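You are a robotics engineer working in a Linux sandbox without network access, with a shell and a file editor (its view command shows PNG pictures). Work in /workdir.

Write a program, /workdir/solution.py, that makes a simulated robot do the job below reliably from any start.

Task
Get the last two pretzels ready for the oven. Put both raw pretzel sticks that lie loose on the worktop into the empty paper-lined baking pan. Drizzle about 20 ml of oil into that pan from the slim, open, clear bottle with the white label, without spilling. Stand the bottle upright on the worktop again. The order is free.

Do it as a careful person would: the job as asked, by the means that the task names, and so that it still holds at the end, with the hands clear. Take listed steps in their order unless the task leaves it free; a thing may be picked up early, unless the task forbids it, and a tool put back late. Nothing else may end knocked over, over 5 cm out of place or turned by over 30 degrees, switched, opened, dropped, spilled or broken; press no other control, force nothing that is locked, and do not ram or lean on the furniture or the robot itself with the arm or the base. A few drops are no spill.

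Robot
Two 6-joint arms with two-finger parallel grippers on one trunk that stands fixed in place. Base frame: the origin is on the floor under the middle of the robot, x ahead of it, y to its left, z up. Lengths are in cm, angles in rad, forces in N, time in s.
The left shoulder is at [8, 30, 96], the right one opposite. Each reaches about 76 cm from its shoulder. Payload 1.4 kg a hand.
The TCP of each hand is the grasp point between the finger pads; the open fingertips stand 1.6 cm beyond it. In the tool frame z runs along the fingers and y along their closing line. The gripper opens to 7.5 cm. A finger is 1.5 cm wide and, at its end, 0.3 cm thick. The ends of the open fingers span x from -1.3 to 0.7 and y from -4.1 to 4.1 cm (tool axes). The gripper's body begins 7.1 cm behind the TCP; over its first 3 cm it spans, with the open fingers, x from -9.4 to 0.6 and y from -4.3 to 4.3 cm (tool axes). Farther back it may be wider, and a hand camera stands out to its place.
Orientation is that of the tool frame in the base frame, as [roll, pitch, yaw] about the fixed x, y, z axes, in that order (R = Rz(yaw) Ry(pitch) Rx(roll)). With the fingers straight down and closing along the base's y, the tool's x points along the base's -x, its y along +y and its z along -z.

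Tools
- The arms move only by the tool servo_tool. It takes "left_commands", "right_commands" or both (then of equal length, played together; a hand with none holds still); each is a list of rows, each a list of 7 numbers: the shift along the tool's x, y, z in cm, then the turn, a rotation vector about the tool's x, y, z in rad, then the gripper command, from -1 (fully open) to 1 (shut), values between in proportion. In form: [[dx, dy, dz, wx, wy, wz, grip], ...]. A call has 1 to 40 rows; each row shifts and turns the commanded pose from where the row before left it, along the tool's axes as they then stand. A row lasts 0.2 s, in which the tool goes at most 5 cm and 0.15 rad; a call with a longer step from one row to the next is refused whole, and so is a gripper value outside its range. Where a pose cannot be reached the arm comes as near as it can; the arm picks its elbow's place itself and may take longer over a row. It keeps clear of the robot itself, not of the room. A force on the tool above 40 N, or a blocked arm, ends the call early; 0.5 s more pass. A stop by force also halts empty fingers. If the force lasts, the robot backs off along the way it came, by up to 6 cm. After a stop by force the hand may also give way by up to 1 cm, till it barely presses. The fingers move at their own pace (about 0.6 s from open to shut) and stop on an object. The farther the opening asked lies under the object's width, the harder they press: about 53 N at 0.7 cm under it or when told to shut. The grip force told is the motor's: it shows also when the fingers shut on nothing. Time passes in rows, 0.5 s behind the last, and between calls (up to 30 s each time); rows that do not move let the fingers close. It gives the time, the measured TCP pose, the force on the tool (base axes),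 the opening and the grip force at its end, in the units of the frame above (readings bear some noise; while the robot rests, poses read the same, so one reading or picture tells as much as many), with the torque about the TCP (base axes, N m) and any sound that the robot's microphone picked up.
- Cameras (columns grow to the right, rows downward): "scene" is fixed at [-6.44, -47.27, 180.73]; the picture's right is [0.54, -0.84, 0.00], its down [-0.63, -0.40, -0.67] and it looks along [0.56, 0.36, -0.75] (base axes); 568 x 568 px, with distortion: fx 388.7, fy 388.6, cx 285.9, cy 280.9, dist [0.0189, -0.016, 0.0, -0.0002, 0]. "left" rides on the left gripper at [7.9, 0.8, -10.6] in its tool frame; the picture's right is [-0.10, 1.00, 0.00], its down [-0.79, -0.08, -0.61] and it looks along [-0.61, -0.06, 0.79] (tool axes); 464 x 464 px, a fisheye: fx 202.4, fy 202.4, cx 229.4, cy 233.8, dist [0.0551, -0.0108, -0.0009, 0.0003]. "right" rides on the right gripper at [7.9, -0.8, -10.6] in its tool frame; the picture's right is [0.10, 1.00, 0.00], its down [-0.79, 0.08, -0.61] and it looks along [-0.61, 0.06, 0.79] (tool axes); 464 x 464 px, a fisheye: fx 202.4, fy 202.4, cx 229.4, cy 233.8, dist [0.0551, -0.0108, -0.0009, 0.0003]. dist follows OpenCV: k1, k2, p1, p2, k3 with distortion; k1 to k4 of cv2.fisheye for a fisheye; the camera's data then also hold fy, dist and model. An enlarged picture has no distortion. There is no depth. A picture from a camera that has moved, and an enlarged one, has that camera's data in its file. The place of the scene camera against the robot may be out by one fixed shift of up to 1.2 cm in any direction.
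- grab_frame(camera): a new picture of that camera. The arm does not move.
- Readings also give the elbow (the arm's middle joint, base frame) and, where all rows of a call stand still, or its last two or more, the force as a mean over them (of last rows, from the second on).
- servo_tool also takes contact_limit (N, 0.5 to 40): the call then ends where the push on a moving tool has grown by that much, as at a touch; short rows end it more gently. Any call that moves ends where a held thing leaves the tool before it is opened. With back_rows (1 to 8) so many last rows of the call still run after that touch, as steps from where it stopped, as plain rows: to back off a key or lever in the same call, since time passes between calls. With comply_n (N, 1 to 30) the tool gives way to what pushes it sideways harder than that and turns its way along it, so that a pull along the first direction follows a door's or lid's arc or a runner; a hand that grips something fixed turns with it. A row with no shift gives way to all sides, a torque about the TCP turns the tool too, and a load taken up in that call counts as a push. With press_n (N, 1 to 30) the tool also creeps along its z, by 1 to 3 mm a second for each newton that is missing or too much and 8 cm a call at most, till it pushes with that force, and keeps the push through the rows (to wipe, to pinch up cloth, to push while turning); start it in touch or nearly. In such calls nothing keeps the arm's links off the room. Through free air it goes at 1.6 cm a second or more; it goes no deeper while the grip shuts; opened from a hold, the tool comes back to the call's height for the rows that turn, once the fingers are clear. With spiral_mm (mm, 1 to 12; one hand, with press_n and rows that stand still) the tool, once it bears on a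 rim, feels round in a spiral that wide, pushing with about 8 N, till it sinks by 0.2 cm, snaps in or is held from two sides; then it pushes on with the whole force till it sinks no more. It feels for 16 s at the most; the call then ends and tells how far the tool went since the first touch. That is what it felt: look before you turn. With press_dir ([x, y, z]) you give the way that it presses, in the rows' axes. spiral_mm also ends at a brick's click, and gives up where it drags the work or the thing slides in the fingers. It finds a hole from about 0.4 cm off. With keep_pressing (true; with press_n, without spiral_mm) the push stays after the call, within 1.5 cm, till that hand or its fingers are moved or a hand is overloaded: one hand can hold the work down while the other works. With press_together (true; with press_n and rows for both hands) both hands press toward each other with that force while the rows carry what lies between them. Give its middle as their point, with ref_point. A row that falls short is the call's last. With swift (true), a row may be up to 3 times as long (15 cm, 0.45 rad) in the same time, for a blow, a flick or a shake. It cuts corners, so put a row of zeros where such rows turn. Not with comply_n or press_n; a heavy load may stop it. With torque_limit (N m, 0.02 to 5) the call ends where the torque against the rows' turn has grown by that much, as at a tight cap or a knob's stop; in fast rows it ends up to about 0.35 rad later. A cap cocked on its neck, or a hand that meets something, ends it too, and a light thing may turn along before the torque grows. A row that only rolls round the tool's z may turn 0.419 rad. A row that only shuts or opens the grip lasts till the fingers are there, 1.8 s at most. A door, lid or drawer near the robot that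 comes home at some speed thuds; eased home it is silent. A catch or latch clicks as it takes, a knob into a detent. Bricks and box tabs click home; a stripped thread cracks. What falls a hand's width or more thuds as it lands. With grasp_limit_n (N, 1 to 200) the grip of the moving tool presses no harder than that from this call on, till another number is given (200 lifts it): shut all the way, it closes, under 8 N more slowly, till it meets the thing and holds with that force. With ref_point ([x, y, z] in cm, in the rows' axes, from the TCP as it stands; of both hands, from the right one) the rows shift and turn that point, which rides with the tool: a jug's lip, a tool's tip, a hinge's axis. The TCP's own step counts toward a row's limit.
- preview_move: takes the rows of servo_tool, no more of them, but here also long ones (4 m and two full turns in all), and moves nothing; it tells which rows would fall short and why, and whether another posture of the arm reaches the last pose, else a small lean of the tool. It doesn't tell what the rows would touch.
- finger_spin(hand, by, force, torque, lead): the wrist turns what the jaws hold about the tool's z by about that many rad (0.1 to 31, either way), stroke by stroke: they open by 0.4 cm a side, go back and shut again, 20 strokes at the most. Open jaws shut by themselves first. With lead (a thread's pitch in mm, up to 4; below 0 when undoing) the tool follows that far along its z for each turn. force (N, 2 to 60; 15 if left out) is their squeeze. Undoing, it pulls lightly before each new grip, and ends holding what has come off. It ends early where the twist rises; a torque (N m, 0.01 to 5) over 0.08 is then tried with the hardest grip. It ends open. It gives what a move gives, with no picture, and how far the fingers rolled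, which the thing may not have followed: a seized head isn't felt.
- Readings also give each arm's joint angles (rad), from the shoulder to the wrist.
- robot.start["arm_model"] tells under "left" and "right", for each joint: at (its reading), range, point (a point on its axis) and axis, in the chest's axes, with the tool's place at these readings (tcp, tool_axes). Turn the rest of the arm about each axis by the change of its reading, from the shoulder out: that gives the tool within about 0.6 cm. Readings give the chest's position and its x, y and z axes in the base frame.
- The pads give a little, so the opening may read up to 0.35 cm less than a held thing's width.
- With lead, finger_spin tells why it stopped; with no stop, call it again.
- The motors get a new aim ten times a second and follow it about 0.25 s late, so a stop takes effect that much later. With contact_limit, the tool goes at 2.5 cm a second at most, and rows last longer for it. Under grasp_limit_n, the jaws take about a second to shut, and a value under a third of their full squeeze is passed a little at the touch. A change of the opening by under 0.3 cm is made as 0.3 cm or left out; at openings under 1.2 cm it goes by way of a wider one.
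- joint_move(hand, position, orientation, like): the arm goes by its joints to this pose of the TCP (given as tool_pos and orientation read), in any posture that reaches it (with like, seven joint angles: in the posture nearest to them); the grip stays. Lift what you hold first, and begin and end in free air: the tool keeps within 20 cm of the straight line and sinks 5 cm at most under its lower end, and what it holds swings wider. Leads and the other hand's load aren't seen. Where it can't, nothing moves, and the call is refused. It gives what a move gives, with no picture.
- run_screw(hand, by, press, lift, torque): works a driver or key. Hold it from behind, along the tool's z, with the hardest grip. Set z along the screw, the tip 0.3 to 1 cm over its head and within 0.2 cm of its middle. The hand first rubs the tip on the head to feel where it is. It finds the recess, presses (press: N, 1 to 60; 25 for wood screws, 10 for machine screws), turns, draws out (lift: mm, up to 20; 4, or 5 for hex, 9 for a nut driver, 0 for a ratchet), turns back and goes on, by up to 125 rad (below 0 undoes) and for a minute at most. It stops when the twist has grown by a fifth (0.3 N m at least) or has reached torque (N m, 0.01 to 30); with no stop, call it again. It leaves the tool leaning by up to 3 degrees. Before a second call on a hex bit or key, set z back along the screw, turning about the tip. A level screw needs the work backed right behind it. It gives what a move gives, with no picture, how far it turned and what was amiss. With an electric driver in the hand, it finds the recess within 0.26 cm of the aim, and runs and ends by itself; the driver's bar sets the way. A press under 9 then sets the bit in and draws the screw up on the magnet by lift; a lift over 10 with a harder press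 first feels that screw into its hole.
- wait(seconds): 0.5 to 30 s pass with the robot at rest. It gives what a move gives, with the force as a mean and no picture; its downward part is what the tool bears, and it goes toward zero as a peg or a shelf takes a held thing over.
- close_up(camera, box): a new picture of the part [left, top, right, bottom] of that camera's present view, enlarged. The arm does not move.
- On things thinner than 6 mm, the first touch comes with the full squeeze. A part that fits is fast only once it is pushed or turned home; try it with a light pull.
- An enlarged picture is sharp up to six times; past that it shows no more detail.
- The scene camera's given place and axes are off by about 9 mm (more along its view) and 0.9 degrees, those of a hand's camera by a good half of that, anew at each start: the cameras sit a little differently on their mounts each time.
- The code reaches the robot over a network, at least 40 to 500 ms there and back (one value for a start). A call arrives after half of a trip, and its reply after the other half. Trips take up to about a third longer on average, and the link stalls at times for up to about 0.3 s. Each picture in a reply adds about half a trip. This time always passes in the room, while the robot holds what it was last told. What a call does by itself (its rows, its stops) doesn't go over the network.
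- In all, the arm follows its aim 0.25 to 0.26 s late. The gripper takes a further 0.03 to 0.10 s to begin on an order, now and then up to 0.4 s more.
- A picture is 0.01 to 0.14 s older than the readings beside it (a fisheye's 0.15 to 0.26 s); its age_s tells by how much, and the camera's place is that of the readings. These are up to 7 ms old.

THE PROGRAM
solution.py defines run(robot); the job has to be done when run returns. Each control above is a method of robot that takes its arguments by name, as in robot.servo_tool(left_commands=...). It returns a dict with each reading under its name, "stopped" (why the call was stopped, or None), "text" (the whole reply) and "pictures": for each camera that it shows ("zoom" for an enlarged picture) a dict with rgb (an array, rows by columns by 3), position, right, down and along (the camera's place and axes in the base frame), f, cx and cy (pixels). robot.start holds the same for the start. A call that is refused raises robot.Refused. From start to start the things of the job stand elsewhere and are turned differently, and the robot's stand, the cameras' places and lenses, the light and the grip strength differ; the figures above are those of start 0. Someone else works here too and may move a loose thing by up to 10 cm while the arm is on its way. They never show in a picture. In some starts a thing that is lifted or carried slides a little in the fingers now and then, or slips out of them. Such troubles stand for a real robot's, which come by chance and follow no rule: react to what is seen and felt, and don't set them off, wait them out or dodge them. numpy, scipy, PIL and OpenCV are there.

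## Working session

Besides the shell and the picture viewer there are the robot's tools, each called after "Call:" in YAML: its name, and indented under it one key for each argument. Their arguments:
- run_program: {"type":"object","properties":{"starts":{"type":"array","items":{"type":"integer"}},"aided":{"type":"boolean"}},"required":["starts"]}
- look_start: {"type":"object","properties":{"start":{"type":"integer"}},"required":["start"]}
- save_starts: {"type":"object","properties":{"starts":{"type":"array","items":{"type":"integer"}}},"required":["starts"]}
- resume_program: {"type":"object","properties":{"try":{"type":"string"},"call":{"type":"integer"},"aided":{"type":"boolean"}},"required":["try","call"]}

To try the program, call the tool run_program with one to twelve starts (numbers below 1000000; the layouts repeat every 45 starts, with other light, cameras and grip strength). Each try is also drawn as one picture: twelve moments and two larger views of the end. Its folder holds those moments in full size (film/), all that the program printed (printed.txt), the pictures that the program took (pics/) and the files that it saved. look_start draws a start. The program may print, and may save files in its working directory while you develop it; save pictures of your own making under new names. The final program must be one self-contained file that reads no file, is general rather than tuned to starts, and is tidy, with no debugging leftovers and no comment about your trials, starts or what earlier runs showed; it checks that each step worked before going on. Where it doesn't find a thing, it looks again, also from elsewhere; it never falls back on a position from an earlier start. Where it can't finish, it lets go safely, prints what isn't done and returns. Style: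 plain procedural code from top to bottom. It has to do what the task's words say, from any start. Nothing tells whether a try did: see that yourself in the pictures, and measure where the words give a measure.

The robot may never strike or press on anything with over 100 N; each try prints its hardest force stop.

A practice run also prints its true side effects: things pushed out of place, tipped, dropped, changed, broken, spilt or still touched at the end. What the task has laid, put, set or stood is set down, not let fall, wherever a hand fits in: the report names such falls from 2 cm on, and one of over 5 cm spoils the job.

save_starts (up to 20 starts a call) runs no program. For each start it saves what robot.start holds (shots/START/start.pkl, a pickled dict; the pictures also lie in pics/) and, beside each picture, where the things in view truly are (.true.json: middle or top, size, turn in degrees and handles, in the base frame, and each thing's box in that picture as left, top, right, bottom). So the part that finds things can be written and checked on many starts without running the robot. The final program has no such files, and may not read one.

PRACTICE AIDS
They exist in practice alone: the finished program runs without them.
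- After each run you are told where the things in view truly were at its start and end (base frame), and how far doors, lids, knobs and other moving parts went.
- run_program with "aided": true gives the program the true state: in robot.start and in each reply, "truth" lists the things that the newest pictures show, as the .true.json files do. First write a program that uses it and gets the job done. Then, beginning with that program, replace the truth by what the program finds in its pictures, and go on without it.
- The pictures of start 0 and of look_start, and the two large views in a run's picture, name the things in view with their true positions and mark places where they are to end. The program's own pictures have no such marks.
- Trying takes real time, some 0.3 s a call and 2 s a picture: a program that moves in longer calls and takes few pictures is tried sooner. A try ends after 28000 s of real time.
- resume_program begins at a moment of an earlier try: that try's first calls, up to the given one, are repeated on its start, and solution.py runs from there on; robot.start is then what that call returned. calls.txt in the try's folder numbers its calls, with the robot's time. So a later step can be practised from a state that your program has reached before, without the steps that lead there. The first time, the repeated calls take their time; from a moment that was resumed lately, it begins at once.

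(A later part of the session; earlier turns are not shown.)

```bash
cd /workdir && cat mk.sh && wc -l src/*.py && cat src/a_geo.py src/b_vis.py
```

```text
#!/bin/bash
cd /workdir
if [ "$1" = final ]; then cat src/*.py > solution.py; else cat src/*.py dev/wrap.py $1 > solution.py; fi
python3 -m py_compile solution.py && wc -l solution.py
  224 src/a_geo.py
  215 src/b_vis.py
  266 src/c_bot.py
  207 src/d_plan.py
  123 src/e_move.py
  526 src/f_job.py
 1561 total
"""Lay two raw pretzel sticks in the lined pan, drizzle 20 ml of oil into it, stand the bottle back.

Lengths are in cm, angles in rad, volumes in ml. A pose is a 4 x 4 matrix in the base frame.
"""
from types import SimpleNamespace

import cv2
import numpy as np
from scipy.spatial.transform import Rotation

UP = np.array([0.0, 0.0, 1.0])
DEG = np.pi / 180

# The things of the job
WORKTOP = 91.8
OIL_WANTED = 20.0
PAPER_HALF = np.array([20.0, 13.5])
PAN_FLOOR_HALF = np.array([17.5, 12.0])
PAPER_EDGE = WORKTOP + 2.0
STICK_HALF = 7.8
STICK_MIDDLE = WORKTOP + 1.3
BOTTLE_RADIUS, BOTTLE_HEIGHT = 3.12, 20.7
LABEL_LOW, LABEL_HIGH = 1.87, 10.4
BORE_AT, BORE = [0.1, 0.62, 12.9, 18.8, 20.7], [2.58, 2.97, 2.97, 1.05, 1.05]

# The arms: swing, shoulder, elbow, wrist pitch, wrist yaw, roll
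SIDE = {"left": 1, "right": -1}
UPPER_ARM, FOREARM, WRIST_LINK, ELBOW_OFFSET = 26.4, 25.23, 7.35, 0.24
WRIST_TO_TCP = np.array([4.43, 0.0, 16.78])
JOINT_LOW = np.array([-2.5, -1.536, 0.3, -1.536, -1.536, -2.06])
JOINT_HIGH = np.array([2.5, 2.06, 3.054, 1.536, 1.536, 2.06])
FULL_OPENING = 7.5

# The ways of working
VIEWS = np.array([(15, -10), (0, -35), (35, 10), (-15, -55), (55, -20)]) * DEG
HOVER_HEIGHT, CARRY_HEIGHT, STICK_DROP = WORKTOP + 12, WORKTOP + 15.5, 0.8
PINCH_AHEAD, LONG_END = 0.8, 8.4
ASTRIDE, BESIDE, PINCHED, RELEASED = 5.4, 3.4, 0.9, 4.2
DOUGH_GRIP, BOTTLE_GRIP = 2.5, 30
STAND_OFF, BOTTLE_LIFT = 12.0, 5.5
PLUMB_TILTS, GAUGE_TILTS, MOST_TILT = np.array([62, 75]) * DEG, np.array([80, 74, 68, 62]) * DEG, 104 * DEG
PORTION_TIME, TILT_NOISE = 3.0, 0.2 * DEG


# ---------------------------------------------------------------- geometry

def length(v):
    return np.linalg.norm(v, axis=-1)


def unit(v):
    return v / length(v)[..., None]


def dot(a, b):
    return (a * b).sum(-1)


def along(amount, direction):
    return np.asarray(amount, float)[..., None] * direction


def heading(angle):
    return np.stack([np.cos(angle), np.sin(angle), np.zeros_like(angle)], -1)


def bearing(v):
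    return np.arctan2(v[..., 1], v[..., 0])


def wrapped(angle, period=2 * np.pi):
    return (angle + period / 2) % period - period / 2


def combinations(*ranges):
    return [a.ravel() for a in np.meshgrid(*ranges, indexing="ij")]


def turn(vector):
    """Rotation matrices for rotation vectors."""
    return Rotation.from_rotvec(vector.reshape(-1, 3)).as_matrix().reshape(vector.shape + (3,))


def turn_between(a, b):
    """The rotation vector, in the axes of pose a, that leads to pose b."""
    return Rotation.from_matrix(a[:3, :3].T @ b[:3, :3]).as_rotvec()


def pose(place, axes):
    result = np.zeros(np.broadcast_shapes(place.shape[:-1], axes.shape[:-2]) + (4, 4))
    result[..., :3, :3], result[..., :3, 3], result[..., 3, 3] = axes, place, 1
    return result


def shifted(poses, shift):
    return pose(poses[..., :3, 3] + shift, poses[..., :3, :3])


def carried(poses, points):
    """Where points that ride with the poses lie in the base frame."""
    return poses[..., None, :3, 3] + np.asarray(points, float) @ np.swapaxes(poses[..., :3, :3], -1, -2)


def pointing(azimuth, dip):
    """Tool axes with the fingers dipped below the horizon and closing level."""
    azimuth, dip = np.broadcast_arrays(azimuth, dip)
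    z = along(np.cos(dip), heading(azimuth)) - along(np.sin(dip), UP)
    y = heading(azimuth + np.pi / 2)
    return np.stack([np.cross(y, z), y, z], -1)


def in_pan_axes(pan, points):
    return (points - pan[:3, 3]) @ pan[:3, :2]


# ---------------------------------------------------------------- the arms

def arm_base(hand):
    return np.array([6.0, 30.0 * SIDE[hand], 96.0])


def within_reach(points, spare=0):
    return np.minimum(*(length(points - arm_base(hand)) for hand in SIDE)) < 72 + spare


def joints(hand, poses):
    """Joint angles for tool poses; NaN where a pose is out of reach."""
    wrist = poses[..., :3, 3] - poses[..., :3, :3] @ WRIST_TO_TCP - arm_base(hand)
    x, z = poses[..., :3, 0], poses[..., :3, 2]
    swing = bearing(wrist)
    out = heading(swing)
    yaw = np.arcsin(np.clip(dot(z, np.cross(UP, out)), -1, 1))
    slope = np.arctan2(dot(z, out), z[..., 2]) % (2 * np.pi)
    far = length(wrist[..., :2]) - 2 - WRIST_LINK * np.sin(slope)
    high = wrist[..., 2] - WRIST_LINK * np.cos(slope)
    cosine = (far ** 2 + high ** 2 - UPPER_ARM ** 2 - FOREARM ** 2) / (2 * UPPER_ARM * FOREARM)
    bend = np.arccos(np.where(np.abs(cosine) < 1, cosine, np.nan))
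    shoulder = np.arctan2(far, high) - np.arctan2(FOREARM * np.sin(bend), UPPER_ARM + FOREARM * cosine)
    elbow = bend + ELBOW_OFFSET
    unrolled = along(np.cos(slope), out) - along(np.sin(slope), UP)
    roll = np.arctan2(dot(np.cross(unrolled, x), z), dot(unrolled, x))
    return np.stack([swing, shoulder, elbow, slope - shoulder - elbow, yaw, roll], -1)


def skeleton(hand, angles):
    """Elbow, end of the forearm, wrist and tool pose for joint angles."""
    swing, shoulder, bend, pitch, yaw, roll = np.moveaxis(angles, -1, 0)
    out = heading(swing)

    def link(slope):
        return along(np.sin(slope), out) + along(np.cos(slope), UP)

    slope = shoulder + bend + pitch
    elbow = arm_base(hand) + 2 * out + UPPER_ARM * link(shoulder)
    forearm = elbow + FOREARM * link(shoulder + bend - ELBOW_OFFSET)
    wrist = forearm + WRIST_LINK * link(slope)
    z = along(np.cos(yaw), link(slope)) + along(np.sin(yaw), np.cross(UP, out))
    unrolled = link(slope + np.pi / 2)
    x = along(np.cos(roll), unrolled) + along(np.sin(roll), np.cross(z, unrolled))
    axes = np.stack([x, np.cross(z, x), z], -1)
    return elbow, forearm, wrist, pose(wrist + axes @ WRIST_TO_TCP, axes)


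def body_balls(hand, poses):
    """Centres and radii of balls that cover the hand camera, the gripper's body and the arm."""
    elbow, forearm, wrist, _ = skeleton(hand, joints(hand, poses))
    corners = [[x, y, z] for x in (-9.4, 0.6) for y in (-4.3, 4.3) for z in (-7.1, -10.1)]
    on_hand = carried(poses, [[7.9, 0.8 * SIDE[hand], -10.6], [-4.4, 0, -12]] + corners)
    on_arm = np.stack([wrist, forearm, (2 * forearm + elbow) / 3, (forearm + 2 * elbow) / 3], -2)
    return np.concatenate([on_hand, on_arm], -2), np.array([1.8, 3.6] + [0.4] * 8 + [5, 5, 3.5, 3.5])


def post_gap(points, foot, height):
    """Distance of points from an upright line."""
    return length(points - foot - along(np.clip(points[..., 2] - foot[2], 0, height), UP))


def fits(hand, poses, pan=None, bottle=None, slack=0.1):
    """Whether the arm reaches each pose, clear of the worktop, itself, the pan and the bottle."""
    angles = joints(hand, poses)
    good = ((angles > JOINT_LOW + slack) & (angles < JOINT_HIGH - slack)).all(-1)
    balls, radii = body_balls(hand, poses)
    ground = WORKTOP + 1.0
    if pan is not None:
        over = (np.abs(in_pan_axes(pan, balls)) < PAPER_HALF + radii[:, None] + 2).all(-1)
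        ground = np.where(over, PAPER_EDGE + 1.8, ground)
    good &= (balls[..., 2] - radii > ground).all(-1)
    good &= (post_gap(balls[..., :11, :], arm_base(hand), 6) - radii[:11] > 6).all(-1)
    if bottle is not None:
        good &= (post_gap(balls, bottle, BOTTLE_HEIGHT - 3) - radii > BOTTLE_RADIUS + 3).all(-1)
        good &= post_gap(poses[..., :3, 3], bottle, BOTTLE_HEIGHT - 3) > BOTTLE_RADIUS + 5
    return good


def eased(count):
    return (1 - np.cos(np.pi * np.arange(1, count + 1) / count)) / 2


def timed(curve, step=4.0, twist=0.12):
    """One pose a row along curve(0..1), starting and ending softly."""
    coarse = curve(np.linspace(0, 1, 21))
    pace = max(max(length(b[:3, 3] - a[:3, 3]) / step, length(turn_between(a, b)) / twist)
               for a, b in zip(coarse, coarse[1:]))
    return curve(eased(max(1, int(np.ceil(32 * pace)))))


def straight(a, b, step=4.0):
    shift, twist = b[:3, 3] - a[:3, 3], turn_between(a, b)
    return timed(lambda s: pose(a[:3, 3] + along(s, shift), a[:3, :3] @ turn(along(s, twist))), step)


def swung(hand, a, b):
    """The way from a to b on which all joints turn evenly."""
    first, last = joints(hand, a), joints(hand, b)
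    if np.isnan(first + last).any():
        return straight(a, b)
    return timed(lambda s: skeleton(hand, first + along(s, last - first))[3])


def lookout(hand, azimuth):
    """A high, drawn-in pose from which the hand camera overlooks the worktop."""
    return pose(arm_base(hand) + 22 * heading(azimuth) + 23.5 * UP, pointing(azimuth, 40 * DEG))


# ---------------------------------------------------------------- pictures

def camera_pose(picture):
    axes = np.column_stack([picture["right"], picture["down"], picture["along"]])
    return pose(np.asarray(picture["position"], float), axes)


def project(picture, points):
    """Pixels of base frame points, and whether they fall within the picture."""
    camera = camera_pose(picture)
    x, y, z = np.moveaxis((points - camera[:3, 3]) @ camera[:3, :3], -1, 0)
    k = picture.get("dist")
    if picture.get("model") == "fisheye":
        radius = np.hypot(x, y) + 1e-9
        angle = np.arctan2(radius, z)
        scale = angle * np.polyval([k[3], k[2], k[1], k[0], 1], angle ** 2) / radius
        x, y, seen = x * scale, y * scale, angle < 1.03
    else:
        x, y = x / np.maximum(z, 1e-3), y / np.maximum(z, 1e-3)
        square = x * x + y * y
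        seen = (z > 0) & (square < 2)
        if k is not None:
            scale = np.polyval([k[4], k[1], k[0], 1], np.minimum(square, 2))
            x, y = x * scale, y * scale
    pixels = np.stack([picture["f"] * x + picture["cx"], picture.get("fy", picture["f"]) * y + picture["cy"]], -1)
    return pixels, seen & (pixels > 1).all(-1) & (pixels < np.array(picture["rgb"].shape[1::-1]) - 2).all(-1)


def sample(picture, image, points):
    """The image's values at a table of base frame points, and whether they are in view."""
    pixels, seen = project(picture, points)
    return cv2.remap(image, np.clip(pixels, -1, 4000).astype(np.float32), None, cv2.INTER_LINEAR), seen


def log_colours(picture, blur, erase=0):
    """Log colours, so that differences don't depend on the light; dark print up to erase px is removed."""
    image = np.log(picture["rgb"].astype(np.float32) + 12)
    if erase > 1:
        image = cv2.morphologyEx(image, cv2.MORPH_CLOSE, disc(erase))
    return cv2.GaussianBlur(image, (0, 0), blur)


def disc(size):
    return cv2.getStructuringElement(cv2.MORPH_ELLIPSE, (int(size) | 1,) * 2)


def yellow(colours):
    return (colours[..., 0] + colours[..., 1]) / 2 - colours[..., 2]


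def pink(colours):
    """Sets the paper apart from the worktop, in warm light as in cold."""
    return colours[..., 0] - 1.6 * colours[..., 1] + 0.6 * colours[..., 2]


def ground_grid(height, cell):
    x, y = np.meshgrid(np.arange(15, 95, cell), np.arange(-85, 85, cell), indexing="ij")
    return np.dstack([x, y, np.full_like(x, height)])


def worktop_white(picture, image):
    """The log colour of the pale surfaces around the robot."""
    colours, seen = sample(picture, image, ground_grid(WORKTOP, 2.0)[5:-8])
    colours = colours[seen] if seen.sum() > 20 else image.reshape(-1, 3)
    return np.median(colours[colours[:, 2] >= np.percentile(colours[:, 2], 65)], axis=0)


def search(score, mean, spread, rounds=8, count=300):
    """Climb to the best score by drawing ever closer around the best guesses."""
    random = np.random.default_rng(0)
    mean, cover = np.array(mean, float), np.diag(np.square(spread))
    for _ in range(rounds):
        guesses = random.multivariate_normal(mean, cover, count)
        guesses[0] = mean
        best = guesses[np.argsort(-score(guesses))[:count // 10]]
        cover = 0.25 * cover + 0.375 * ((best - mean).T @ (best - mean) / len(best) + np.cov(best.T))
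        mean = best.mean(0)
    return mean, float(score(mean[None])[0])


def straight_edges(picture):
    """The rays to both ends of each straight edge in a fisheye picture, apart from those of the gripper."""
    grey = cv2.cvtColor(np.sqrt(picture["rgb"] * 255.0).astype(np.uint8), cv2.COLOR_RGB2GRAY)
    ends = cv2.createLineSegmentDetector().detect(grey)[0]
    ends = np.reshape([] if ends is None else ends, (-1, 2, 2)) - [picture["cx"], picture["cy"]]
    flat, angles = ends / [picture["f"], picture["fy"]], np.linspace(0, 1.3, 300)
    angle = np.interp(length(flat), angles * np.polyval([*picture["dist"][::-1], 1], angles ** 2), angles)
    rays = np.dstack([along(np.sin(angle), unit(flat)), np.cos(angle)])
    middle = rays.mean(1)
    keep = (length(rays[:, 0] - rays[:, 1]) > 0.05) & (middle[:, 2] > 0.48)
    keep &= (middle[:, 1] < -0.15) | (np.abs(middle[:, 0]) > 0.62)
    return rays[keep] @ camera_pose(picture)[:3, :3].T


def plumb_line(pictures):
    """The true vertical as a hand's camera sees it, from the room's square edges; and how much edge backs it."""
    a, b = np.moveaxis(np.concatenate([straight_edges(picture) for picture in pictures]), 1, 0)
    size, normal, middle = length(a - b), unit(np.cross(a, b)), unit(a + b)

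    def room(g):
        return turn(g * [1, 1, 0]) @ turn(g * UP)

    def score(g, blur):
        axes = room(g)
        off = ((normal @ axes) ** 2 / np.maximum(1 - (middle @ axes) ** 2, 0.05)).min(-1)
        return np.exp(-0.5 * off / (blur ** 2 + (0.0015 / size) ** 2)) @ size

    guesses = np.column_stack(combinations(np.arange(-8, 9, 2), np.arange(-8, 9, 2), np.arange(-44, 45, 2))) * DEG
    guess, _ = search(lambda g: score(g, 0.015), guesses[score(guesses, 0.025).argmax()], [0.03] * 3, 5, 150)
    guess, support = search(lambda g: score(g, 0.007), guess, [0.01] * 3, 5, 150)
    return room(guess) @ UP, support / len(pictures)


# ---------------------------------------------------------------- finding the pan

def paper_outline(inset):
    """Points along the paper's four sides, in the pan's axes."""
    (a, b), s, t = PAPER_HALF - inset, np.linspace(-17, 17, 10), np.linspace(-10.5, 10.5, 10)
    return np.array([[u, v, 0] for v in (-b, b) for u in s] + [[u, v, 0] for u in (-a, a) for v in t])


def paper_layers(picture):
    """How pink each pixel is, whether it is pale, and whether it may show paper or worktop at all."""
    image = log_colours(picture, 1.5)
    colours = image - worktop_white(picture, image)
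    lit = colours.mean(-1) > -0.6
    tint = np.where(lit, np.maximum(yellow(colours), -0.03), 2).astype(np.float32)
    dough = (cv2.morphologyEx(tint, cv2.MORPH_TOPHAT, np.ones((81, 81))) > 0.11) & (tint < 0.45)
    free = cv2.dilate(dough.astype(np.uint8), disc(5)) == 0
    pale = lit & free & (np.abs(yellow(colours)) < 0.27) & (np.abs(pink(colours)) < 0.11)
    return np.dstack([np.clip(pink(colours), -0.1, 0.1), pale, free]).astype(np.float32)


def paper_score(picture, layers, poses, gap):
    """How well sheets at these poses match an evenly pink patch: in all, and side by side."""
    u, v = combinations(np.linspace(-15, 15, 5), np.linspace(-9, 9, 4))
    face, seen = sample(picture, layers, carried(poses, np.column_stack([u, v, 0 * u])))
    weight = face[..., 1] * seen + 1e-3
    tint = np.average(face[..., 0], 1, weight)[:, None]
    uneven = np.average(np.abs(face[..., 0] - tint), 1, weight)
    foreign = ((face[..., 2] - face[..., 1]) * seen).mean(1)
    (inner, seen_in), (outer, seen_out) = (sample(picture, layers, carried(poses, paper_outline(g))) for g in (gap, -gap))
    paper_in, paper_out = (s[..., 1] * (1 + np.tanh((s[..., 0] - tint + 0.016) / 0.012)) / 2 for s in (inner, outer))
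    border = paper_in * (outer[..., 1] - paper_out + 0.4 * (outer[..., 2] - outer[..., 1])) * seen_in * seen_out
    wrong = (inner[..., 1] - paper_in) * seen_in + paper_out * seen_out
    sides = (border - 0.4 * wrong).reshape(len(poses), 4, -1).mean(-1)
    return sides.mean(1) - 0.25 * foreign - 8 * uneven, sides


def find_pan(picture, near=None):
    """The pan's pose (x along its length) and how sure that is, from 0 to 1."""
    layers = paper_layers(picture)
    x, y, yaw = combinations(np.arange(32, 76, 2.5), np.arange(-55, 56, 2.5), np.arange(0, 180, 9) * DEG)
    if near is not None:
        close = (np.hypot(x - near[0, 3], y - near[1, 3]) < 15) & (np.abs(wrapped(yaw - bearing(near[:3, 0]), np.pi)) < 0.6)
        x, y, yaw = x[close], y[close], yaw[close]
    eye = camera_pose(picture)[:3, 3]
    sway = 3 * DEG if picture.get("model") == "fisheye" else 0.7 * DEG

    def placed(g):
        """Sheets at x, y, yaw, as they appear to a camera that is out of level."""
        out_of_level = turn(np.column_stack([g[:, 3], g[:, 4], 0 * g[:, 0]]))
        middle = np.column_stack([g[:, 0], g[:, 1], np.full(len(g), PAPER_EDGE)]) - eye
        return pose(eye + (out_of_level @ middle[..., None])[..., 0], out_of_level @ turn(along(g[:, 2], UP)))

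    def score(g, gap):
        return paper_score(picture, layers, placed(g), gap)[0] - 0.01 * dot(g[:, 3:], g[:, 3:]) / sway ** 2

    guesses = np.column_stack([x, y, yaw, 0 * x, 0 * x])
    scores, fits_found = score(guesses, 3.0), []
    for _ in range(3):
        guess = guesses[scores.argmax()]
        scores[(length(guesses[:, :2] - guess[:2]) < 12) & (np.abs(wrapped(yaw - guess[2], np.pi)) < 0.6)] = -9
        fits_found.append(search(lambda g: score(g, 2.2), guess, [4, 4, 0.1, sway, sway], 7, 200))
    guess, _ = max(fits_found, key=lambda fit: fit[1])
    guess, _ = search(lambda g: score(g, 1.2), guess, [1.5, 1.5, 0.03, sway / 2, sway / 2], 6, 200)
    sure, sides = paper_score(picture, layers, placed(guess[None]), 1.8)
    pinned = min(sides[0, :2].max(), sides[0, 2:].max()) > 0.25
    return pose(np.array([guess[0], guess[1], WORKTOP]), turn(guess[2] * UP)), max(float(sure[0]), 0) * pinned


# ---------------------------------------------------------------- finding the sticks

def find_dough(picture):
    """Dough-coloured patches on the worktop; "odd" tells how unlike a straight stick each is."""
    cell = 0.4
    image = log_colours(picture, 0.7)
    grid = ground_grid(STICK_MIDDLE, cell)
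    colours, seen = sample(picture, image, grid)
    colours = cv2.GaussianBlur(colours - worktop_white(picture, image).astype(np.float32), (0, 0), 0.8)
    lit = seen & (colours.mean(-1) > -0.8)
    tint = np.where(lit, yellow(colours), 2).astype(np.float32)
    excess = np.where(lit, tint - cv2.morphologyEx(tint, cv2.MORPH_OPEN, disc(9 / cell)), 0)
    hue = (colours[..., 0] - colours[..., 1]) / np.maximum(colours[..., 1] - colours[..., 2], 0.01)
    dough = (excess > 0.11) & (tint < 0.85) & (hue < 0.75)
    dough = cv2.morphologyEx(dough.astype(np.uint8), cv2.MORPH_OPEN, disc(1.2 / cell))
    count, labels, stats, _ = cv2.connectedComponentsWithStats(dough)
    patches = []
    for label in range(1, count):
        area = stats[label, cv2.CC_STAT_AREA] * cell ** 2
        if not 8 < area < 160:
            continue
        blob = labels == label
        points = grid[blob]
        direction = np.linalg.eigh(np.cov(points.T))[1][:, -1]
        run = points @ direction
        ends = np.percentile(run, [0.5, 99.5])
        span = ends[1] - ends[0]
        odd = (((span - 2 * STICK_HALF) / 3) ** 2 + ((area / span - 2.9) / 1.2) ** 2
               + ((np.median(excess[blob]) - 0.19) / 0.055) ** 2 + ((np.median(hue[blob]) - 0.38) / 0.12) ** 2)
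        patches.append(SimpleNamespace(middle=points[np.abs(run - ends.mean()) < 2.5].mean(0), angle=bearing(direction),
                                       points=points[::len(points) // 25], area=area, odd=odd))
    return patches
```

```bash
cd /workdir && cat src/c_bot.py src/d_plan.py
```

```text
# ---------------------------------------------------------------- finding the bottle

def above_fingers(picture, points):
    """Whether points lie in the part of a picture that the camera's own gripper leaves free."""
    if picture["camera"] == "scene":
        return np.ones(points.shape[:-1], bool)
    ray = points - picture["position"]
    return ray @ picture["down"] < -0.12 * (ray @ picture["along"])


def oily(step):
    """How much a step in log colour is like the one from oil to a pale surface, which gains most in blue."""
    return np.minimum(step[..., 2], 4 * (step[..., 2] - step[..., :2].max(-1)))


def bottle_match(picture, colours, foot, axis, gap, weights):
    """How well bottles match; the weights are for the label's lower and upper edge, the sides and the oily foot."""
    toward = picture["position"] - foot
    lost = ((foot[:, 2] - WORKTOP) / (1 + 0.06 * length(toward))) ** 2
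    toward = toward - along(dot(toward, axis), axis)
    bulge = 1 / np.sqrt(1 - np.minimum(BOTTLE_RADIUS / length(toward), 0.7) ** 2)
    front = unit(toward)
    side = np.cross(axis, front)

    def at(ahead, aside, height, scale=1.0):
        ahead, aside, height = np.broadcast_arrays(ahead, aside, height)
        points = (foot[:, None] + along(ahead, front[:, None]) + along(aside, along(scale, side)[:, None])
                  + along(height, axis[:, None]))
        values, seen = sample(picture, colours, points)
        return values, seen & above_fingers(picture, points)

    def match(step, seen):
        return (np.tanh(step) * seen).sum(1) / np.maximum(seen.sum(1), seen.shape[1] / 2)

    def across_ring(radius, height, gap):
        around = np.linspace(-1.15, 1.15, 15)
        (upper, seen), (lower, _) = (at(radius * np.cos(around), radius * np.sin(around), height + s) for s in (gap, -gap))
        return upper - lower, seen

    sign, height = combinations([-1.0, 1.0], np.linspace(0.9, 10.0, 20))
    (inner, _), (outer, seen_side) = (at(0.0, sign * (BOTTLE_RADIUS + s), height, bulge) for s in (-gap, gap))
    flank = inner - outer
    if gap < 0.25:
        inner, outer = (at(0.0, sign * (BOTTLE_RADIUS + 3 * s), height, bulge)[0] for s in (-gap, gap))
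        flank = 1.5 * flank - 0.5 * (inner - outer)
    low, seen_low = across_ring(BOTTLE_RADIUS, LABEL_LOW, gap)
    high, seen_high = across_ring(BOTTLE_RADIUS, LABEL_HIGH, gap)
    base, seen_base = across_ring(BORE[0], BORE_AT[0], gap + 0.1)
    sign, height = combinations([-1.0, 1.0], np.linspace(0.7, 1.4, 4))
    (band, seen_band), (beside, _) = (at(ahead, sign * (BOTTLE_RADIUS + s), height, bulge)
                                      for ahead, s in ((1.0, -gap - 0.35), (0.0, gap + 0.1)))
    around, height = combinations(np.linspace(-0.9, 0.9, 5), np.linspace(LABEL_LOW + 0.8, LABEL_HIGH - 0.8, 6))
    label, seen_label = at(BOTTLE_RADIUS * np.cos(around), BOTTLE_RADIUS * np.sin(around), height)
    stain = np.ptp(label, axis=-1) / 0.3 + np.maximum(0, -0.7 - label.mean(-1)) / 0.5
    cues = [match(oily(low) / 0.4, seen_low),
            match(-high.mean(-1) / 0.15, seen_high),
            match((np.abs(flank).max(-1) + np.abs(flank[..., 0] - flank[..., 2])) / 0.2, seen_side),
            match(oily(np.hstack([-base, beside - band])) / 0.35, np.hstack([seen_base, seen_band]))]
    return np.average(cues, axis=0, weights=weights) - 0.4 * match(stain ** 2, seen_label) - 0.02 * lost


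def fit_bottle(picture, foot, axis, gaps, weights=(1, 0.7, 1.5, 1), lean=0.04):
    """Foot, axis and match of the bottle, searched ever more finely around a guess."""
    sight = foot + LABEL_LOW * axis - picture["position"]
    sight = unit(sight - BOTTLE_RADIUS * heading(bearing(sight)))
    side = unit(np.cross(axis, sight))
    shifts = np.array([sight, side, np.cross(sight, side)])
    leans = np.array([np.cross(side, axis), side])
    distance = length(foot - picture["position"])
    per_cm = picture["f"] / distance

    def placed(g):
        tilted = unit(axis + g[:, 3:] @ leans)
        return foot + g[:, :3] @ shifts + 2 * (axis - tilted), tilted

    def score(g):
        return bottle_match(picture, colours, *placed(g), gap, weights) - 0.004 * dot(g[:, 3:], g[:, 3:]) / lean ** 2

    guess, white = np.zeros(5), worktop_white(picture, log_colours(picture, 1.0))
    for gap in np.maximum(gaps, 1 / per_cm):
        colours = log_colours(picture, max(0.6, 0.5 * gap * per_cm), 0.2 * per_cm) - white
        guess, match = search(score, guess, [0.35 * gap * distance, 1.5 * gap, 1.2 * gap, lean, lean / 2], 7, 200)
    foot, axis = placed(guess[None])
    return foot[0], axis[0], match


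def bottle_hints(picture, near):
    """Up to three places where a white label seems to stand over a band of oil."""
    eye = picture["position"]
    image = log_colours(picture, 1.0)
    colours = image - worktop_white(picture, image)
    grid = ground_grid(WORKTOP, 0.7).reshape(1, -1, 3)
    if near is None:
        grid = grid[:, within_reach(grid[0], 8)]
    else:
        grid = grid[:, length(grid[0] - near) < 16] + along(np.arange(-2.4, 4, 1.2), UP)[:, None]
    front = along(BOTTLE_RADIUS, heading(bearing(eye - grid))) + UP
    (ground, _), (band, seen), (label, _) = (sample(picture, colours, grid + front + h * UP) for h in (-2.5, 0, 1.8))
    likely = np.minimum(oily(label - band), (ground - band)[..., 2] + 0.1)
    likely *= seen * (label.mean(-1) > -0.7) * (np.abs(yellow(label)) < 0.25) * (length((grid - eye)[..., :2]) > 11)
    best = np.argsort(-likely.ravel())[:900]
    grid, front = grid.reshape(-1, 3)[best], front.reshape(-1, 3)[best]
    feet = np.concatenate([eye + scale * (grid + front - eye) - front for scale in (0.72, 0.85, 1.0, 1.17)])
    scores = bottle_match(picture, colours, feet, np.tile(UP, (len(feet), 1)), 0.6, (1, 1, 1, 1.3))
    scores *= np.tile(likely.ravel()[best] > 0.15, 4)
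    hints = []
    while len(hints) < 3 and scores.max() > 0.25:
        hints.append(feet[scores.argmax()])
        scores[length(np.cross(feet - eye, unit(hints[-1] - eye))) < 4] = 0
    return hints


def find_bottles(picture, near=None):
    """Foot, axis and match of what looks like the upright bottle, the likeliest first."""
    guesses = bottle_hints(picture, near) + ([] if near is None else [near])
    found = [fit_bottle(picture, foot, UP, (0.5, 0.2, 0.08)) for foot in guesses]
    return sorted((fit for fit in found if fit[2] > 0.3 and abs(fit[0][2] - WORKTOP) < 14), key=lambda fit: -fit[2])


def label_reader(picture, blur):
    """A function that gives the print on the near side of the label for each of some poses of the bottle."""
    image = log_colours(picture, blur)[..., 2]
    detail = np.tanh((image - cv2.GaussianBlur(image, (0, 0), 3 * blur)) / 0.25)
    around, height = combinations(np.pi + np.linspace(-0.9, 0.9, 45), LABEL_LOW + np.linspace(-0.05, 3.3, 40))
    points = BOTTLE_RADIUS * heading(around) + along(height, UP)

    def read(bottles):
        values = sample(picture, detail, carried(bottles, points))[0]
        return unit(values - values.mean(1, keepdims=True) + 1e-6)

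    return read


def follow_label(picture, bottle, earlier):
    """The bottle's pose, put right if it has slid in the fingers since the earlier picture and pose; None if lost."""
    pivot, spread = pose(3.5 * UP, np.eye(3)), np.array([0.5, 0.5, 0.06, 0.1])

    def moved(g):
        slide = pose(np.insert(g[:, :2], 1, 0, axis=1), turn(np.insert(g[:, 2:], 0, 0, axis=1)))
        return bottle @ pivot @ slide @ np.linalg.inv(pivot)

    def likeness(blur):
        read, wanted = label_reader(picture, blur), label_reader(earlier[0], blur)(earlier[1][None])[0]
        return lambda g: read(moved(g)) @ wanted - 0.005 * dot(g / spread, g / spread)

    fine = likeness(1.2)
    if fine(np.zeros((1, 4)))[0] > 0.75:
        return bottle
    middling, found = likeness(3), []
    for blur in (4, 7, 11):
        guess, _ = search(likeness(blur), np.zeros(4), spread, 5, 300)
        guess, _ = search(middling, guess, 0.35 * spread, 5, 150)
        found.append(search(fine, guess, 0.1 * spread, 6, 120))
    guess, match = max(found, key=lambda fit: fit[1])
    return moved(guess[None])[0] if match > 0.55 else None


def on_worktop(picture, foot):
    """The place on the worktop that has this point's bearing and distance from the camera."""
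    eye = picture["position"]
    reach = np.sqrt(max(length(foot - eye) ** 2 - (eye[2] - WORKTOP) ** 2, 0))
    return np.append(eye[:2], WORKTOP) + reach * heading(bearing(foot - eye))


def mount_error(picture, tool):
    """Where the fully open fingers appear against where they are, in tool axes, and the match."""
    image = log_colours(picture, 0.7)
    s = np.linspace(0, 1, 8)[:, None]
    inner = (1 - s) * [-1.3, 3.75, 0.4] + s * [-3.6, 3.75, -2.6]
    outer = (1 - s) * [0.65, 4.84, -2.1] + s * [0.65, 5.85, -4.4]
    tip = (1 - s[::2]) * [0.65, 4.25, 0.0] + s[::2] * [0.65, 4.7, -1.7]
    edge = np.concatenate([inner, outer, tip])
    outward = np.array([[0, -1, 0]] * 8 + [[0, 1, 0]] * 12)
    edge, outward = (np.concatenate([a, a * [1, -1, 1]]) for a in (edge, outward))

    def score(shift, gap):
        beside, finger = (sample(picture, image, carried(tool, edge + shift[:, None] + d * outward))[0] for d in (gap, -gap))
        return np.tanh((beside - finger).max(-1) / 0.5).mean(1) - 0.01 * dot(shift, shift)

    shift, _ = search(lambda g: score(g, 0.25), np.zeros(3), [0.5] * 3, 5, 200)
    return search(lambda g: score(g, 0.08), shift, [0.2] * 3, 5, 200)


# ---------------------------------------------------------------- gauging the oil

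def volume_below(tilt, level):
    """What the tilted bottle holds below a level, which is counted from the middle of its foot."""
    height = np.linspace(BORE_AT[0], BOTTLE_HEIGHT, 300)
    radius = np.interp(height, BORE_AT, BORE)
    depth = np.clip((level - height * np.cos(tilt)) / (radius * np.sin(tilt)), -1, 1)
    return float((radius ** 2 * (np.arccos(-depth) + depth * np.sqrt(1 - depth ** 2))).mean() * np.ptp(height))


def shore(axis, up, level, height, side):
    """Points where the oil's surface meets the wall, at a height of the bottle and on one side of it."""
    upright = up @ axis
    across = up - upright * axis
    rise = (level - height * upright) / length(across)
    half = np.sqrt(np.maximum(np.interp(height, BORE_AT, BORE) ** 2 - rise ** 2, 0))
    return along(height, axis) + along(rise, unit(across)) + along(side * half, np.cross(axis, unit(across)))


def oil_level(picture, foot, axis, up):
    """The level, from the foot, at which a pale line or a step parts the olive surface from the amber oil; and the match."""
    image = log_colours(picture, 0.7)
    tint = yellow(image) - np.median(yellow(image)[image[..., 2] > np.percentile(image[..., 2], 70)])
    layers = np.dstack([image[..., 2] - tint, tint, image[..., 0] - image[..., 1], image[..., 0]])
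    near = np.sign((picture["position"] - foot) @ np.cross(axis, up))
    level, slope = combinations(np.arange(-1.2, 2.3, 0.0125), np.arange(-0.06, 0.061, 0.02))
    height = np.linspace(0.4, 1.65, 26)
    line = level[:, None] + slope[:, None] * (height - 1)
    above, on, below, deep = (sample(picture, layers, foot + shore(axis, up, line + d, height, near))[0]
                              for d in (0.06, 0, -0.06, -0.25))
    pale = np.tanh(np.maximum(0, on - np.maximum(above, below))[..., 0] / 0.15)
    redder = np.tanh((below - above)[..., 2] / 0.1)
    step = np.tanh(np.abs(below - above)[..., 3] / 0.2)
    amber = np.clip(np.maximum(below, deep)[..., 1] / 0.25, 0, 1)
    scores = ((pale + redder + step) * amber).sum(1) / np.maximum(amber.sum(1), 0.65 * len(height)) / 3
    weights = np.exp((scores - scores.max()) / 0.03) * (np.abs(level - level[scores.argmax()]) < 0.1)
    return np.average(level, weights=weights), scores.max()


def brim_tilt(volume):
    """The tilt at which this much oil just reaches the lip."""
    tilts = np.arange(104, 84, -0.5) * DEG
    kept = [volume_below(tilt, BOTTLE_HEIGHT * np.cos(tilt) - BORE[-1] * np.sin(tilt)) for tilt in tilts]
    return np.interp(volume, kept, tilts)


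def guess_flows(volume, poured, count=2000):
    """Guesses of the tilt at which the flow sets in, of how fast it grows, and of the gauge's zero."""
    random = np.random.default_rng(0)
    return SimpleNamespace(random=random, rise=(brim_tilt(volume - 20) - brim_tilt(volume)) / 20,
                           onset=brim_tilt(volume) + (0.1 + 0.9 * random.standard_t(4, count)) * DEG,
                           gain=1.4 * random.lognormal(0, 0.5, count), zero=random.normal(poured, 0.7, count),
                           poured=np.full(count, float(poured)))


def portion(flows, tilts):
    """What runs over the lip in the time of one portion, for each guess."""
    amount = 0.0
    for _ in range(15):
        head = np.maximum(0, tilts - flows.onset - flows.rise * amount) / DEG
        amount = amount + np.minimum(flows.gain * head ** 2.2 * PORTION_TIME / 15, 8 * head)
    return amount


def next_tilt(flows):
    """The steepest tilt that is unlikely to give much more than half of the oil that is missing."""
    shaky = flows.random.normal(0, TILT_NOISE, len(flows.onset))
    tilts = np.minimum(np.median(flows.onset) + np.arange(-2, 3, 0.1) * DEG, MOST_TILT)
    most = np.percentile(portion(flows, tilts[:, None] + shaky), 90, axis=1)
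    return tilts[np.searchsorted(most[1:], (OIL_WANTED - flows.poured.mean()) / 2 + 1.5)]


def note_portion(flows, tilt, gone):
    """Count a portion in, and keep the guesses that agree with what the gauge finds gone, if it was read."""
    count = len(flows.onset)
    amount = portion(flows, flows.random.normal(tilt, TILT_NOISE, count))
    flows.poured = flows.poured + amount
    flows.onset = flows.onset + flows.rise * amount + flows.random.normal(0, 0.6 * TILT_NOISE, count)
    if gone is not None:
        weights = (1 + ((flows.poured - flows.zero - gone) / 2.5) ** 2) ** -3.5
        kept = flows.random.choice(count, count, p=weights / weights.sum())
        flows.onset, flows.gain, flows.zero, flows.poured = (
            each[kept] for each in (flows.onset, flows.gain, flows.zero, flows.poured))
# ---------------------------------------------------------------- planning

def pinch(place, angle, lean, cant):
    """The tool astride a stick, fingertips on the worktop: leaning along the stick, canted across it."""
    axes = turn(along(cant, heading(angle))) @ pointing(angle, np.pi / 2 - lean)
    tips = np.array([[x, y, 1.6] for x in (-0.8, 0.7) for y in (-2.0, 2.0)])
    height = WORKTOP - (axes[..., 2, :] @ tips.T).min(-1)
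    middle = place * [1, 1, 0] + PINCH_AHEAD * heading(angle) + STICK_MIDDLE * UP
    return pose(middle + along((height - STICK_MIDDLE) / axes[..., 2, 2], axes[..., 2]), axes)


def ahead_of(poses):
    return unit(np.cross(poses[..., :3, 1], UP))


def lean_of(poses):
    return np.arcsin(dot(poses[..., :3, 2], ahead_of(poses)))


def laying(low, share=0.0):
    """The tool's arc down to this pose, about the stick's longer end, which lands first and must not shove the paper."""
    flat = 9 * DEG
    slope = flat + 63 * DEG * (1 - share)
    arc = along(np.cos(slope) - np.cos(flat), ahead_of(low)) + along(np.sin(slope) - np.sin(flat), UP)
    return shifted(low, LONG_END * arc)


def stick_points(middle, angle):
    return middle[..., None, :] + along(np.linspace(-STICK_HALF, STICK_HALF, 7), heading(angle)[..., None, :])


def rim_gap(pan, points):
    return (PAN_FLOOR_HALF - np.abs(in_pan_axes(pan, points))).min(-1)


def stick_gap(points, sticks):
    gaps = np.full(points.shape[:-1], 30.0)
    for stick in sticks:
        gaps = np.minimum(gaps, length((points[..., None, :] - stick.points)[..., :2]).min(-1))
    return gaps


def strain(hand, poses):
    """A cost for canted fingers and for a nearly straight elbow, with which the arm is least exact."""
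    return (poses[..., 2, 1] / 0.25) ** 2 + 3 * np.maximum(0, 0.9 - joints(hand, poses)[..., 2])


def backed(poses, height):
    """The tool lifted within the plane midway between its fingers."""
    up = UP - poses[2, 1] * poses[:3, 1]
    return shifted(poses, height * up / up[2])


def raised(hand, low, pan, bottle, height=HOVER_HEIGHT):
    """The pose lifted to the height, the fingers swung outward as little as the arm needs."""
    hinge = np.cross(heading(bearing(low[:3, 3] - arm_base(hand))), UP)
    options = pose(np.append(low[:2, 3], height), turn(along(np.arange(0, 55, 3) * DEG, hinge)) @ low[:3, :3])
    return options[fits(hand, options, pan, bottle).argmax()]


def workable(hand, low, pan, bottle):
    """Whether the arm reaches these poses and can lift the tool straight off them."""
    return fits(hand, low, pan, bottle) & fits(hand, shifted(low, 4 * UP), slack=0.07)


def pinches(hand, stick, pan, bottle):
    """The poses in which the hand can take the stick."""
    flip, lean, cant = combinations([0, np.pi], np.arange(-24, 49, 6) * DEG, np.arange(-36, 37, 3) * DEG)
    poses = pinch(stick.middle, stick.angle + flip, lean, cant)
    return poses[workable(hand, poses, pan, bottle)]


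def berths(pan, laid):
    """Places for a stick in the pan, with a cost for lying askew, near the rim or near laid sticks."""
    u, v, yaw = combinations(np.arange(-12, 12.1, 1.5), np.arange(-7.5, 7.6, 1.5), np.arange(0, 180, 15) * DEG)
    middle, angle = carried(pan, np.column_stack([u, v, 0 * u])), yaw + bearing(pan[:3, 0])
    points = stick_points(middle, angle)
    rim = rim_gap(pan, points).min(-1)
    cost = (0.6 * np.maximum(0, 4.5 - rim) ** 2 + crowding(stick_gap(points, laid).min(-1))
            + 0.3 * np.abs(np.sin(2 * yaw)))
    room = (rim > 1.8) & (cost < 10)
    return middle[room], angle[room], cost[room]


def crowding(gap):
    return 0.5 * np.maximum(0, 8 - gap) ** 2 + 100 * (gap < 4)


def transfers(hand, takes, places, pan, bottle):
    """For each place in the pan: the least cost, and the poses for taking a stick and laying it there."""
    middle, angle, cost = places
    flip, dip = combinations([0, np.pi], np.arange(86, 35, -5) * DEG)
    angle = angle[:, None] + flip
    fingers = pointing(bearing(middle - arm_base(hand))[:, None], dip)[..., 2]
    lean = np.arcsin(dot(fingers, heading(angle)))
    cant = np.arctan2(dot(fingers, heading(angle + np.pi / 2)), -fingers[..., 2])
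    lays = pinch(middle[:, None], angle, lean, cant)
    good = workable(hand, shifted(lays, STICK_DROP * UP), pan, bottle) & (np.abs(cant) < 38 * DEG)
    good &= fits(hand, laying(lays), pan, bottle, 0.07)
    if not good.any() or not len(takes):
        return np.full(len(middle), np.inf), lays[:, 0], lays[:, 0]
    slant = np.abs(lean[good][:, None] - lean_of(takes))
    twist = np.abs(joints(hand, lays[good])[:, None, 5] - joints(hand, takes)[:, 5])
    pairs = strain(hand, takes) + 0.6 * strain(hand, lays[good])[:, None] + (slant / (13 * DEG)) ** 2 + 0.6 * twist
    total, take = np.full(good.shape, np.inf), np.zeros(good.shape, int)
    total[good], take[good] = pairs.min(1), pairs.argmin(1)
    best = np.arange(len(middle)), total.argmin(1)
    return cost + total[best], takes[take[best]], lays[best]


def plan_sticks(loose, laid, pan, bottle):
    """The hand for the first loose stick, and the place to keep free for the second; or None."""
    places = berths(pan, laid)
    costs = [np.array([transfers(hand, pinches(hand, stick, pan, bottle), places, pan, bottle)[0] for hand in SIDE])
             for stick in loose]
    if not np.isfinite(costs[0]).any():
        return None
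    first, kept = costs[0].min(0).argmin(), []
    if len(loose) > 1 and np.isfinite(costs[1]).any():
        points = stick_points(*places[:2])
        gaps = np.array([length(points[:, :, None] - other).min((1, 2)) for other in points])
        total = costs[0].min(0)[:, None] + costs[1].min(0) + crowding(gaps)
        first, second = np.unravel_index(total.argmin(), total.shape)
        kept = [SimpleNamespace(points=points[second])]
    return list(SIDE)[costs[0][:, first].argmin()], kept


def plan_transfer(hand, takes, others, pan, bottle):
    """The best of these poses for taking a stick, and the pose for laying it down; or None."""
    cost, take, lay = transfers(hand, takes, berths(pan, others), pan, bottle)
    return (take[cost.argmin()], lay[cost.argmin()]) if np.isfinite(cost).any() else None


def side_grasp(foot, azimuth, dip):
    """The tool around the label, so high that its camera sees the band of oil from just above."""
    return pose(foot + along(3.9 + 7.9 * np.cos(dip) - 10.6 * np.sin(dip), UP), pointing(azimuth, dip))


def stood_off(grasp, back):
    """The tool drawn back level from the bottle, and raised once the fingers are clear of it."""
    back = np.asarray(back, float)
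    return shifted(grasp, along(-back, heading(bearing(grasp[:3, 2]))) + along(0.7 * np.maximum(0, back - 6), UP))


def lifted(hand, grasp, height):
    """The tool lifted, and drawn back as far as it takes to keep the elbow bent."""
    options = shifted(grasp, height * (UP - along(np.linspace(0, 0.7, 8), heading(bearing(grasp[:3, 2])))))
    return options[np.append(joints(hand, options)[:-1, 2] > 0.85, True).argmax()]


def pouring(spout, tilt):
    """Poses of the bottle, tilted toward the spout's spot and just clear of the pan."""
    toward = heading(spout.azimuth + spout.side * 70 * DEG)
    sine, cosine = np.sin(tilt), np.cos(tilt)
    foot = spout.spot - along(BOTTLE_HEIGHT * sine + 12 * cosine ** 2, toward)
    foot[..., 2] = spout.spot[2] + BOTTLE_LIFT + BOTTLE_RADIUS * sine - np.minimum(0, 17 * cosine)
    return pose(foot, turn(along(tilt, np.cross(UP, toward))) @ turn(spout.azimuth * UP))


def plan_spout(hand, held, pan, laid, sides=(-1, 1)):
    """Where and from which side to pour with the bottle held so in the hand, or None."""
    u, v = combinations(np.arange(-8, 8.1, 2), np.arange(-4, 4.1, 2))
    spots = carried(pan, np.column_stack([u, v, 0 * u]))
    merit = (np.minimum(rim_gap(pan, spots), 10.5) + 0.5 * np.minimum(stick_gap(spots, laid), 6)
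             - 0.02 * length(spots - arm_base(hand)))
    tilts = np.append(np.array([0, 25, 50, 70, 90]) * DEG, MOST_TILT)
    for side, least_bend in zip(*combinations(np.array(sides) * SIDE[hand], [0.9, 0.0])):
        for spot in spots[np.argsort(-merit)]:
            for skew in np.array([-12, -22, -2, -32, 8, 18]) * DEG:
                spout = SimpleNamespace(spot=spot, side=side, azimuth=bearing(spot - arm_base(hand)) + side * skew)
                way = pouring(spout, tilts) @ np.linalg.inv(held)
                if fits(hand, way, pan, slack=0.13).all() and joints(hand, way)[:, 2].min() > least_bend:
                    return spout
    return None


def plan_side_grasp(foot, pan, laid):
    """Hand, azimuth and dip for taking the bottle so that it can be poured from, or None."""
    choices = []
    for hand in SIDE:
        for skew, dip in zip(*combinations(np.arange(-50, 51, 10) * DEG, np.arange(20, 4, -5) * DEG)):
            azimuth = bearing(foot - arm_base(hand)) + skew
            grasp = side_grasp(foot, azimuth, dip)
            way = np.concatenate([stood_off(grasp, [-0.5, 3, 6, 9, STAND_OFF]), [lifted(hand, grasp, BOTTLE_LIFT)]])
            if fits(hand, way, pan).all():
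                near_pan = max(0, 11 + rim_gap(pan, carried(way[:3], [[7.9, 0, -10.6]])).max())
                cost = abs(skew) / 0.26 - dip / 0.09 + length(foot - arm_base(hand)) / 10 + near_pan / 2
                choices.append((cost + 3 * strain(hand, way[0]), hand, azimuth, dip))
    for _, hand, azimuth, dip in sorted(choices):
        if plan_spout(hand, np.linalg.inv(side_grasp(foot, azimuth, dip)) @ pose(foot, turn(azimuth * UP)), pan, laid):
            return hand, azimuth, dip
    return None


def plan_route(hand, start, goal, pan, bottle):
    """Rows from start to goal: direct if that is clear, else drawn in and raised on the way."""
    first, last = (lookout(hand, bearing(p[:3, 3] - arm_base(hand))) for p in (start, goal))
    for stops in ([], [last], [first], [first, last]):
        stops = [start] + stops + [goal]
        path = np.concatenate([swung(hand, a, b) for a, b in zip(stops, stops[1:])])
        between = (length(path[:, :3, 3] - start[:3, 3]) > 3) & (length(path[:, :3, 3] - goal[:3, 3]) > 3)
        clear = fits(hand, path, pan, bottle, 0.0) & (path[:, 2, 3] > min(start[2, 3], goal[2, 3]) - 1.5)
        if clear[between].all():
            break
    return path
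```

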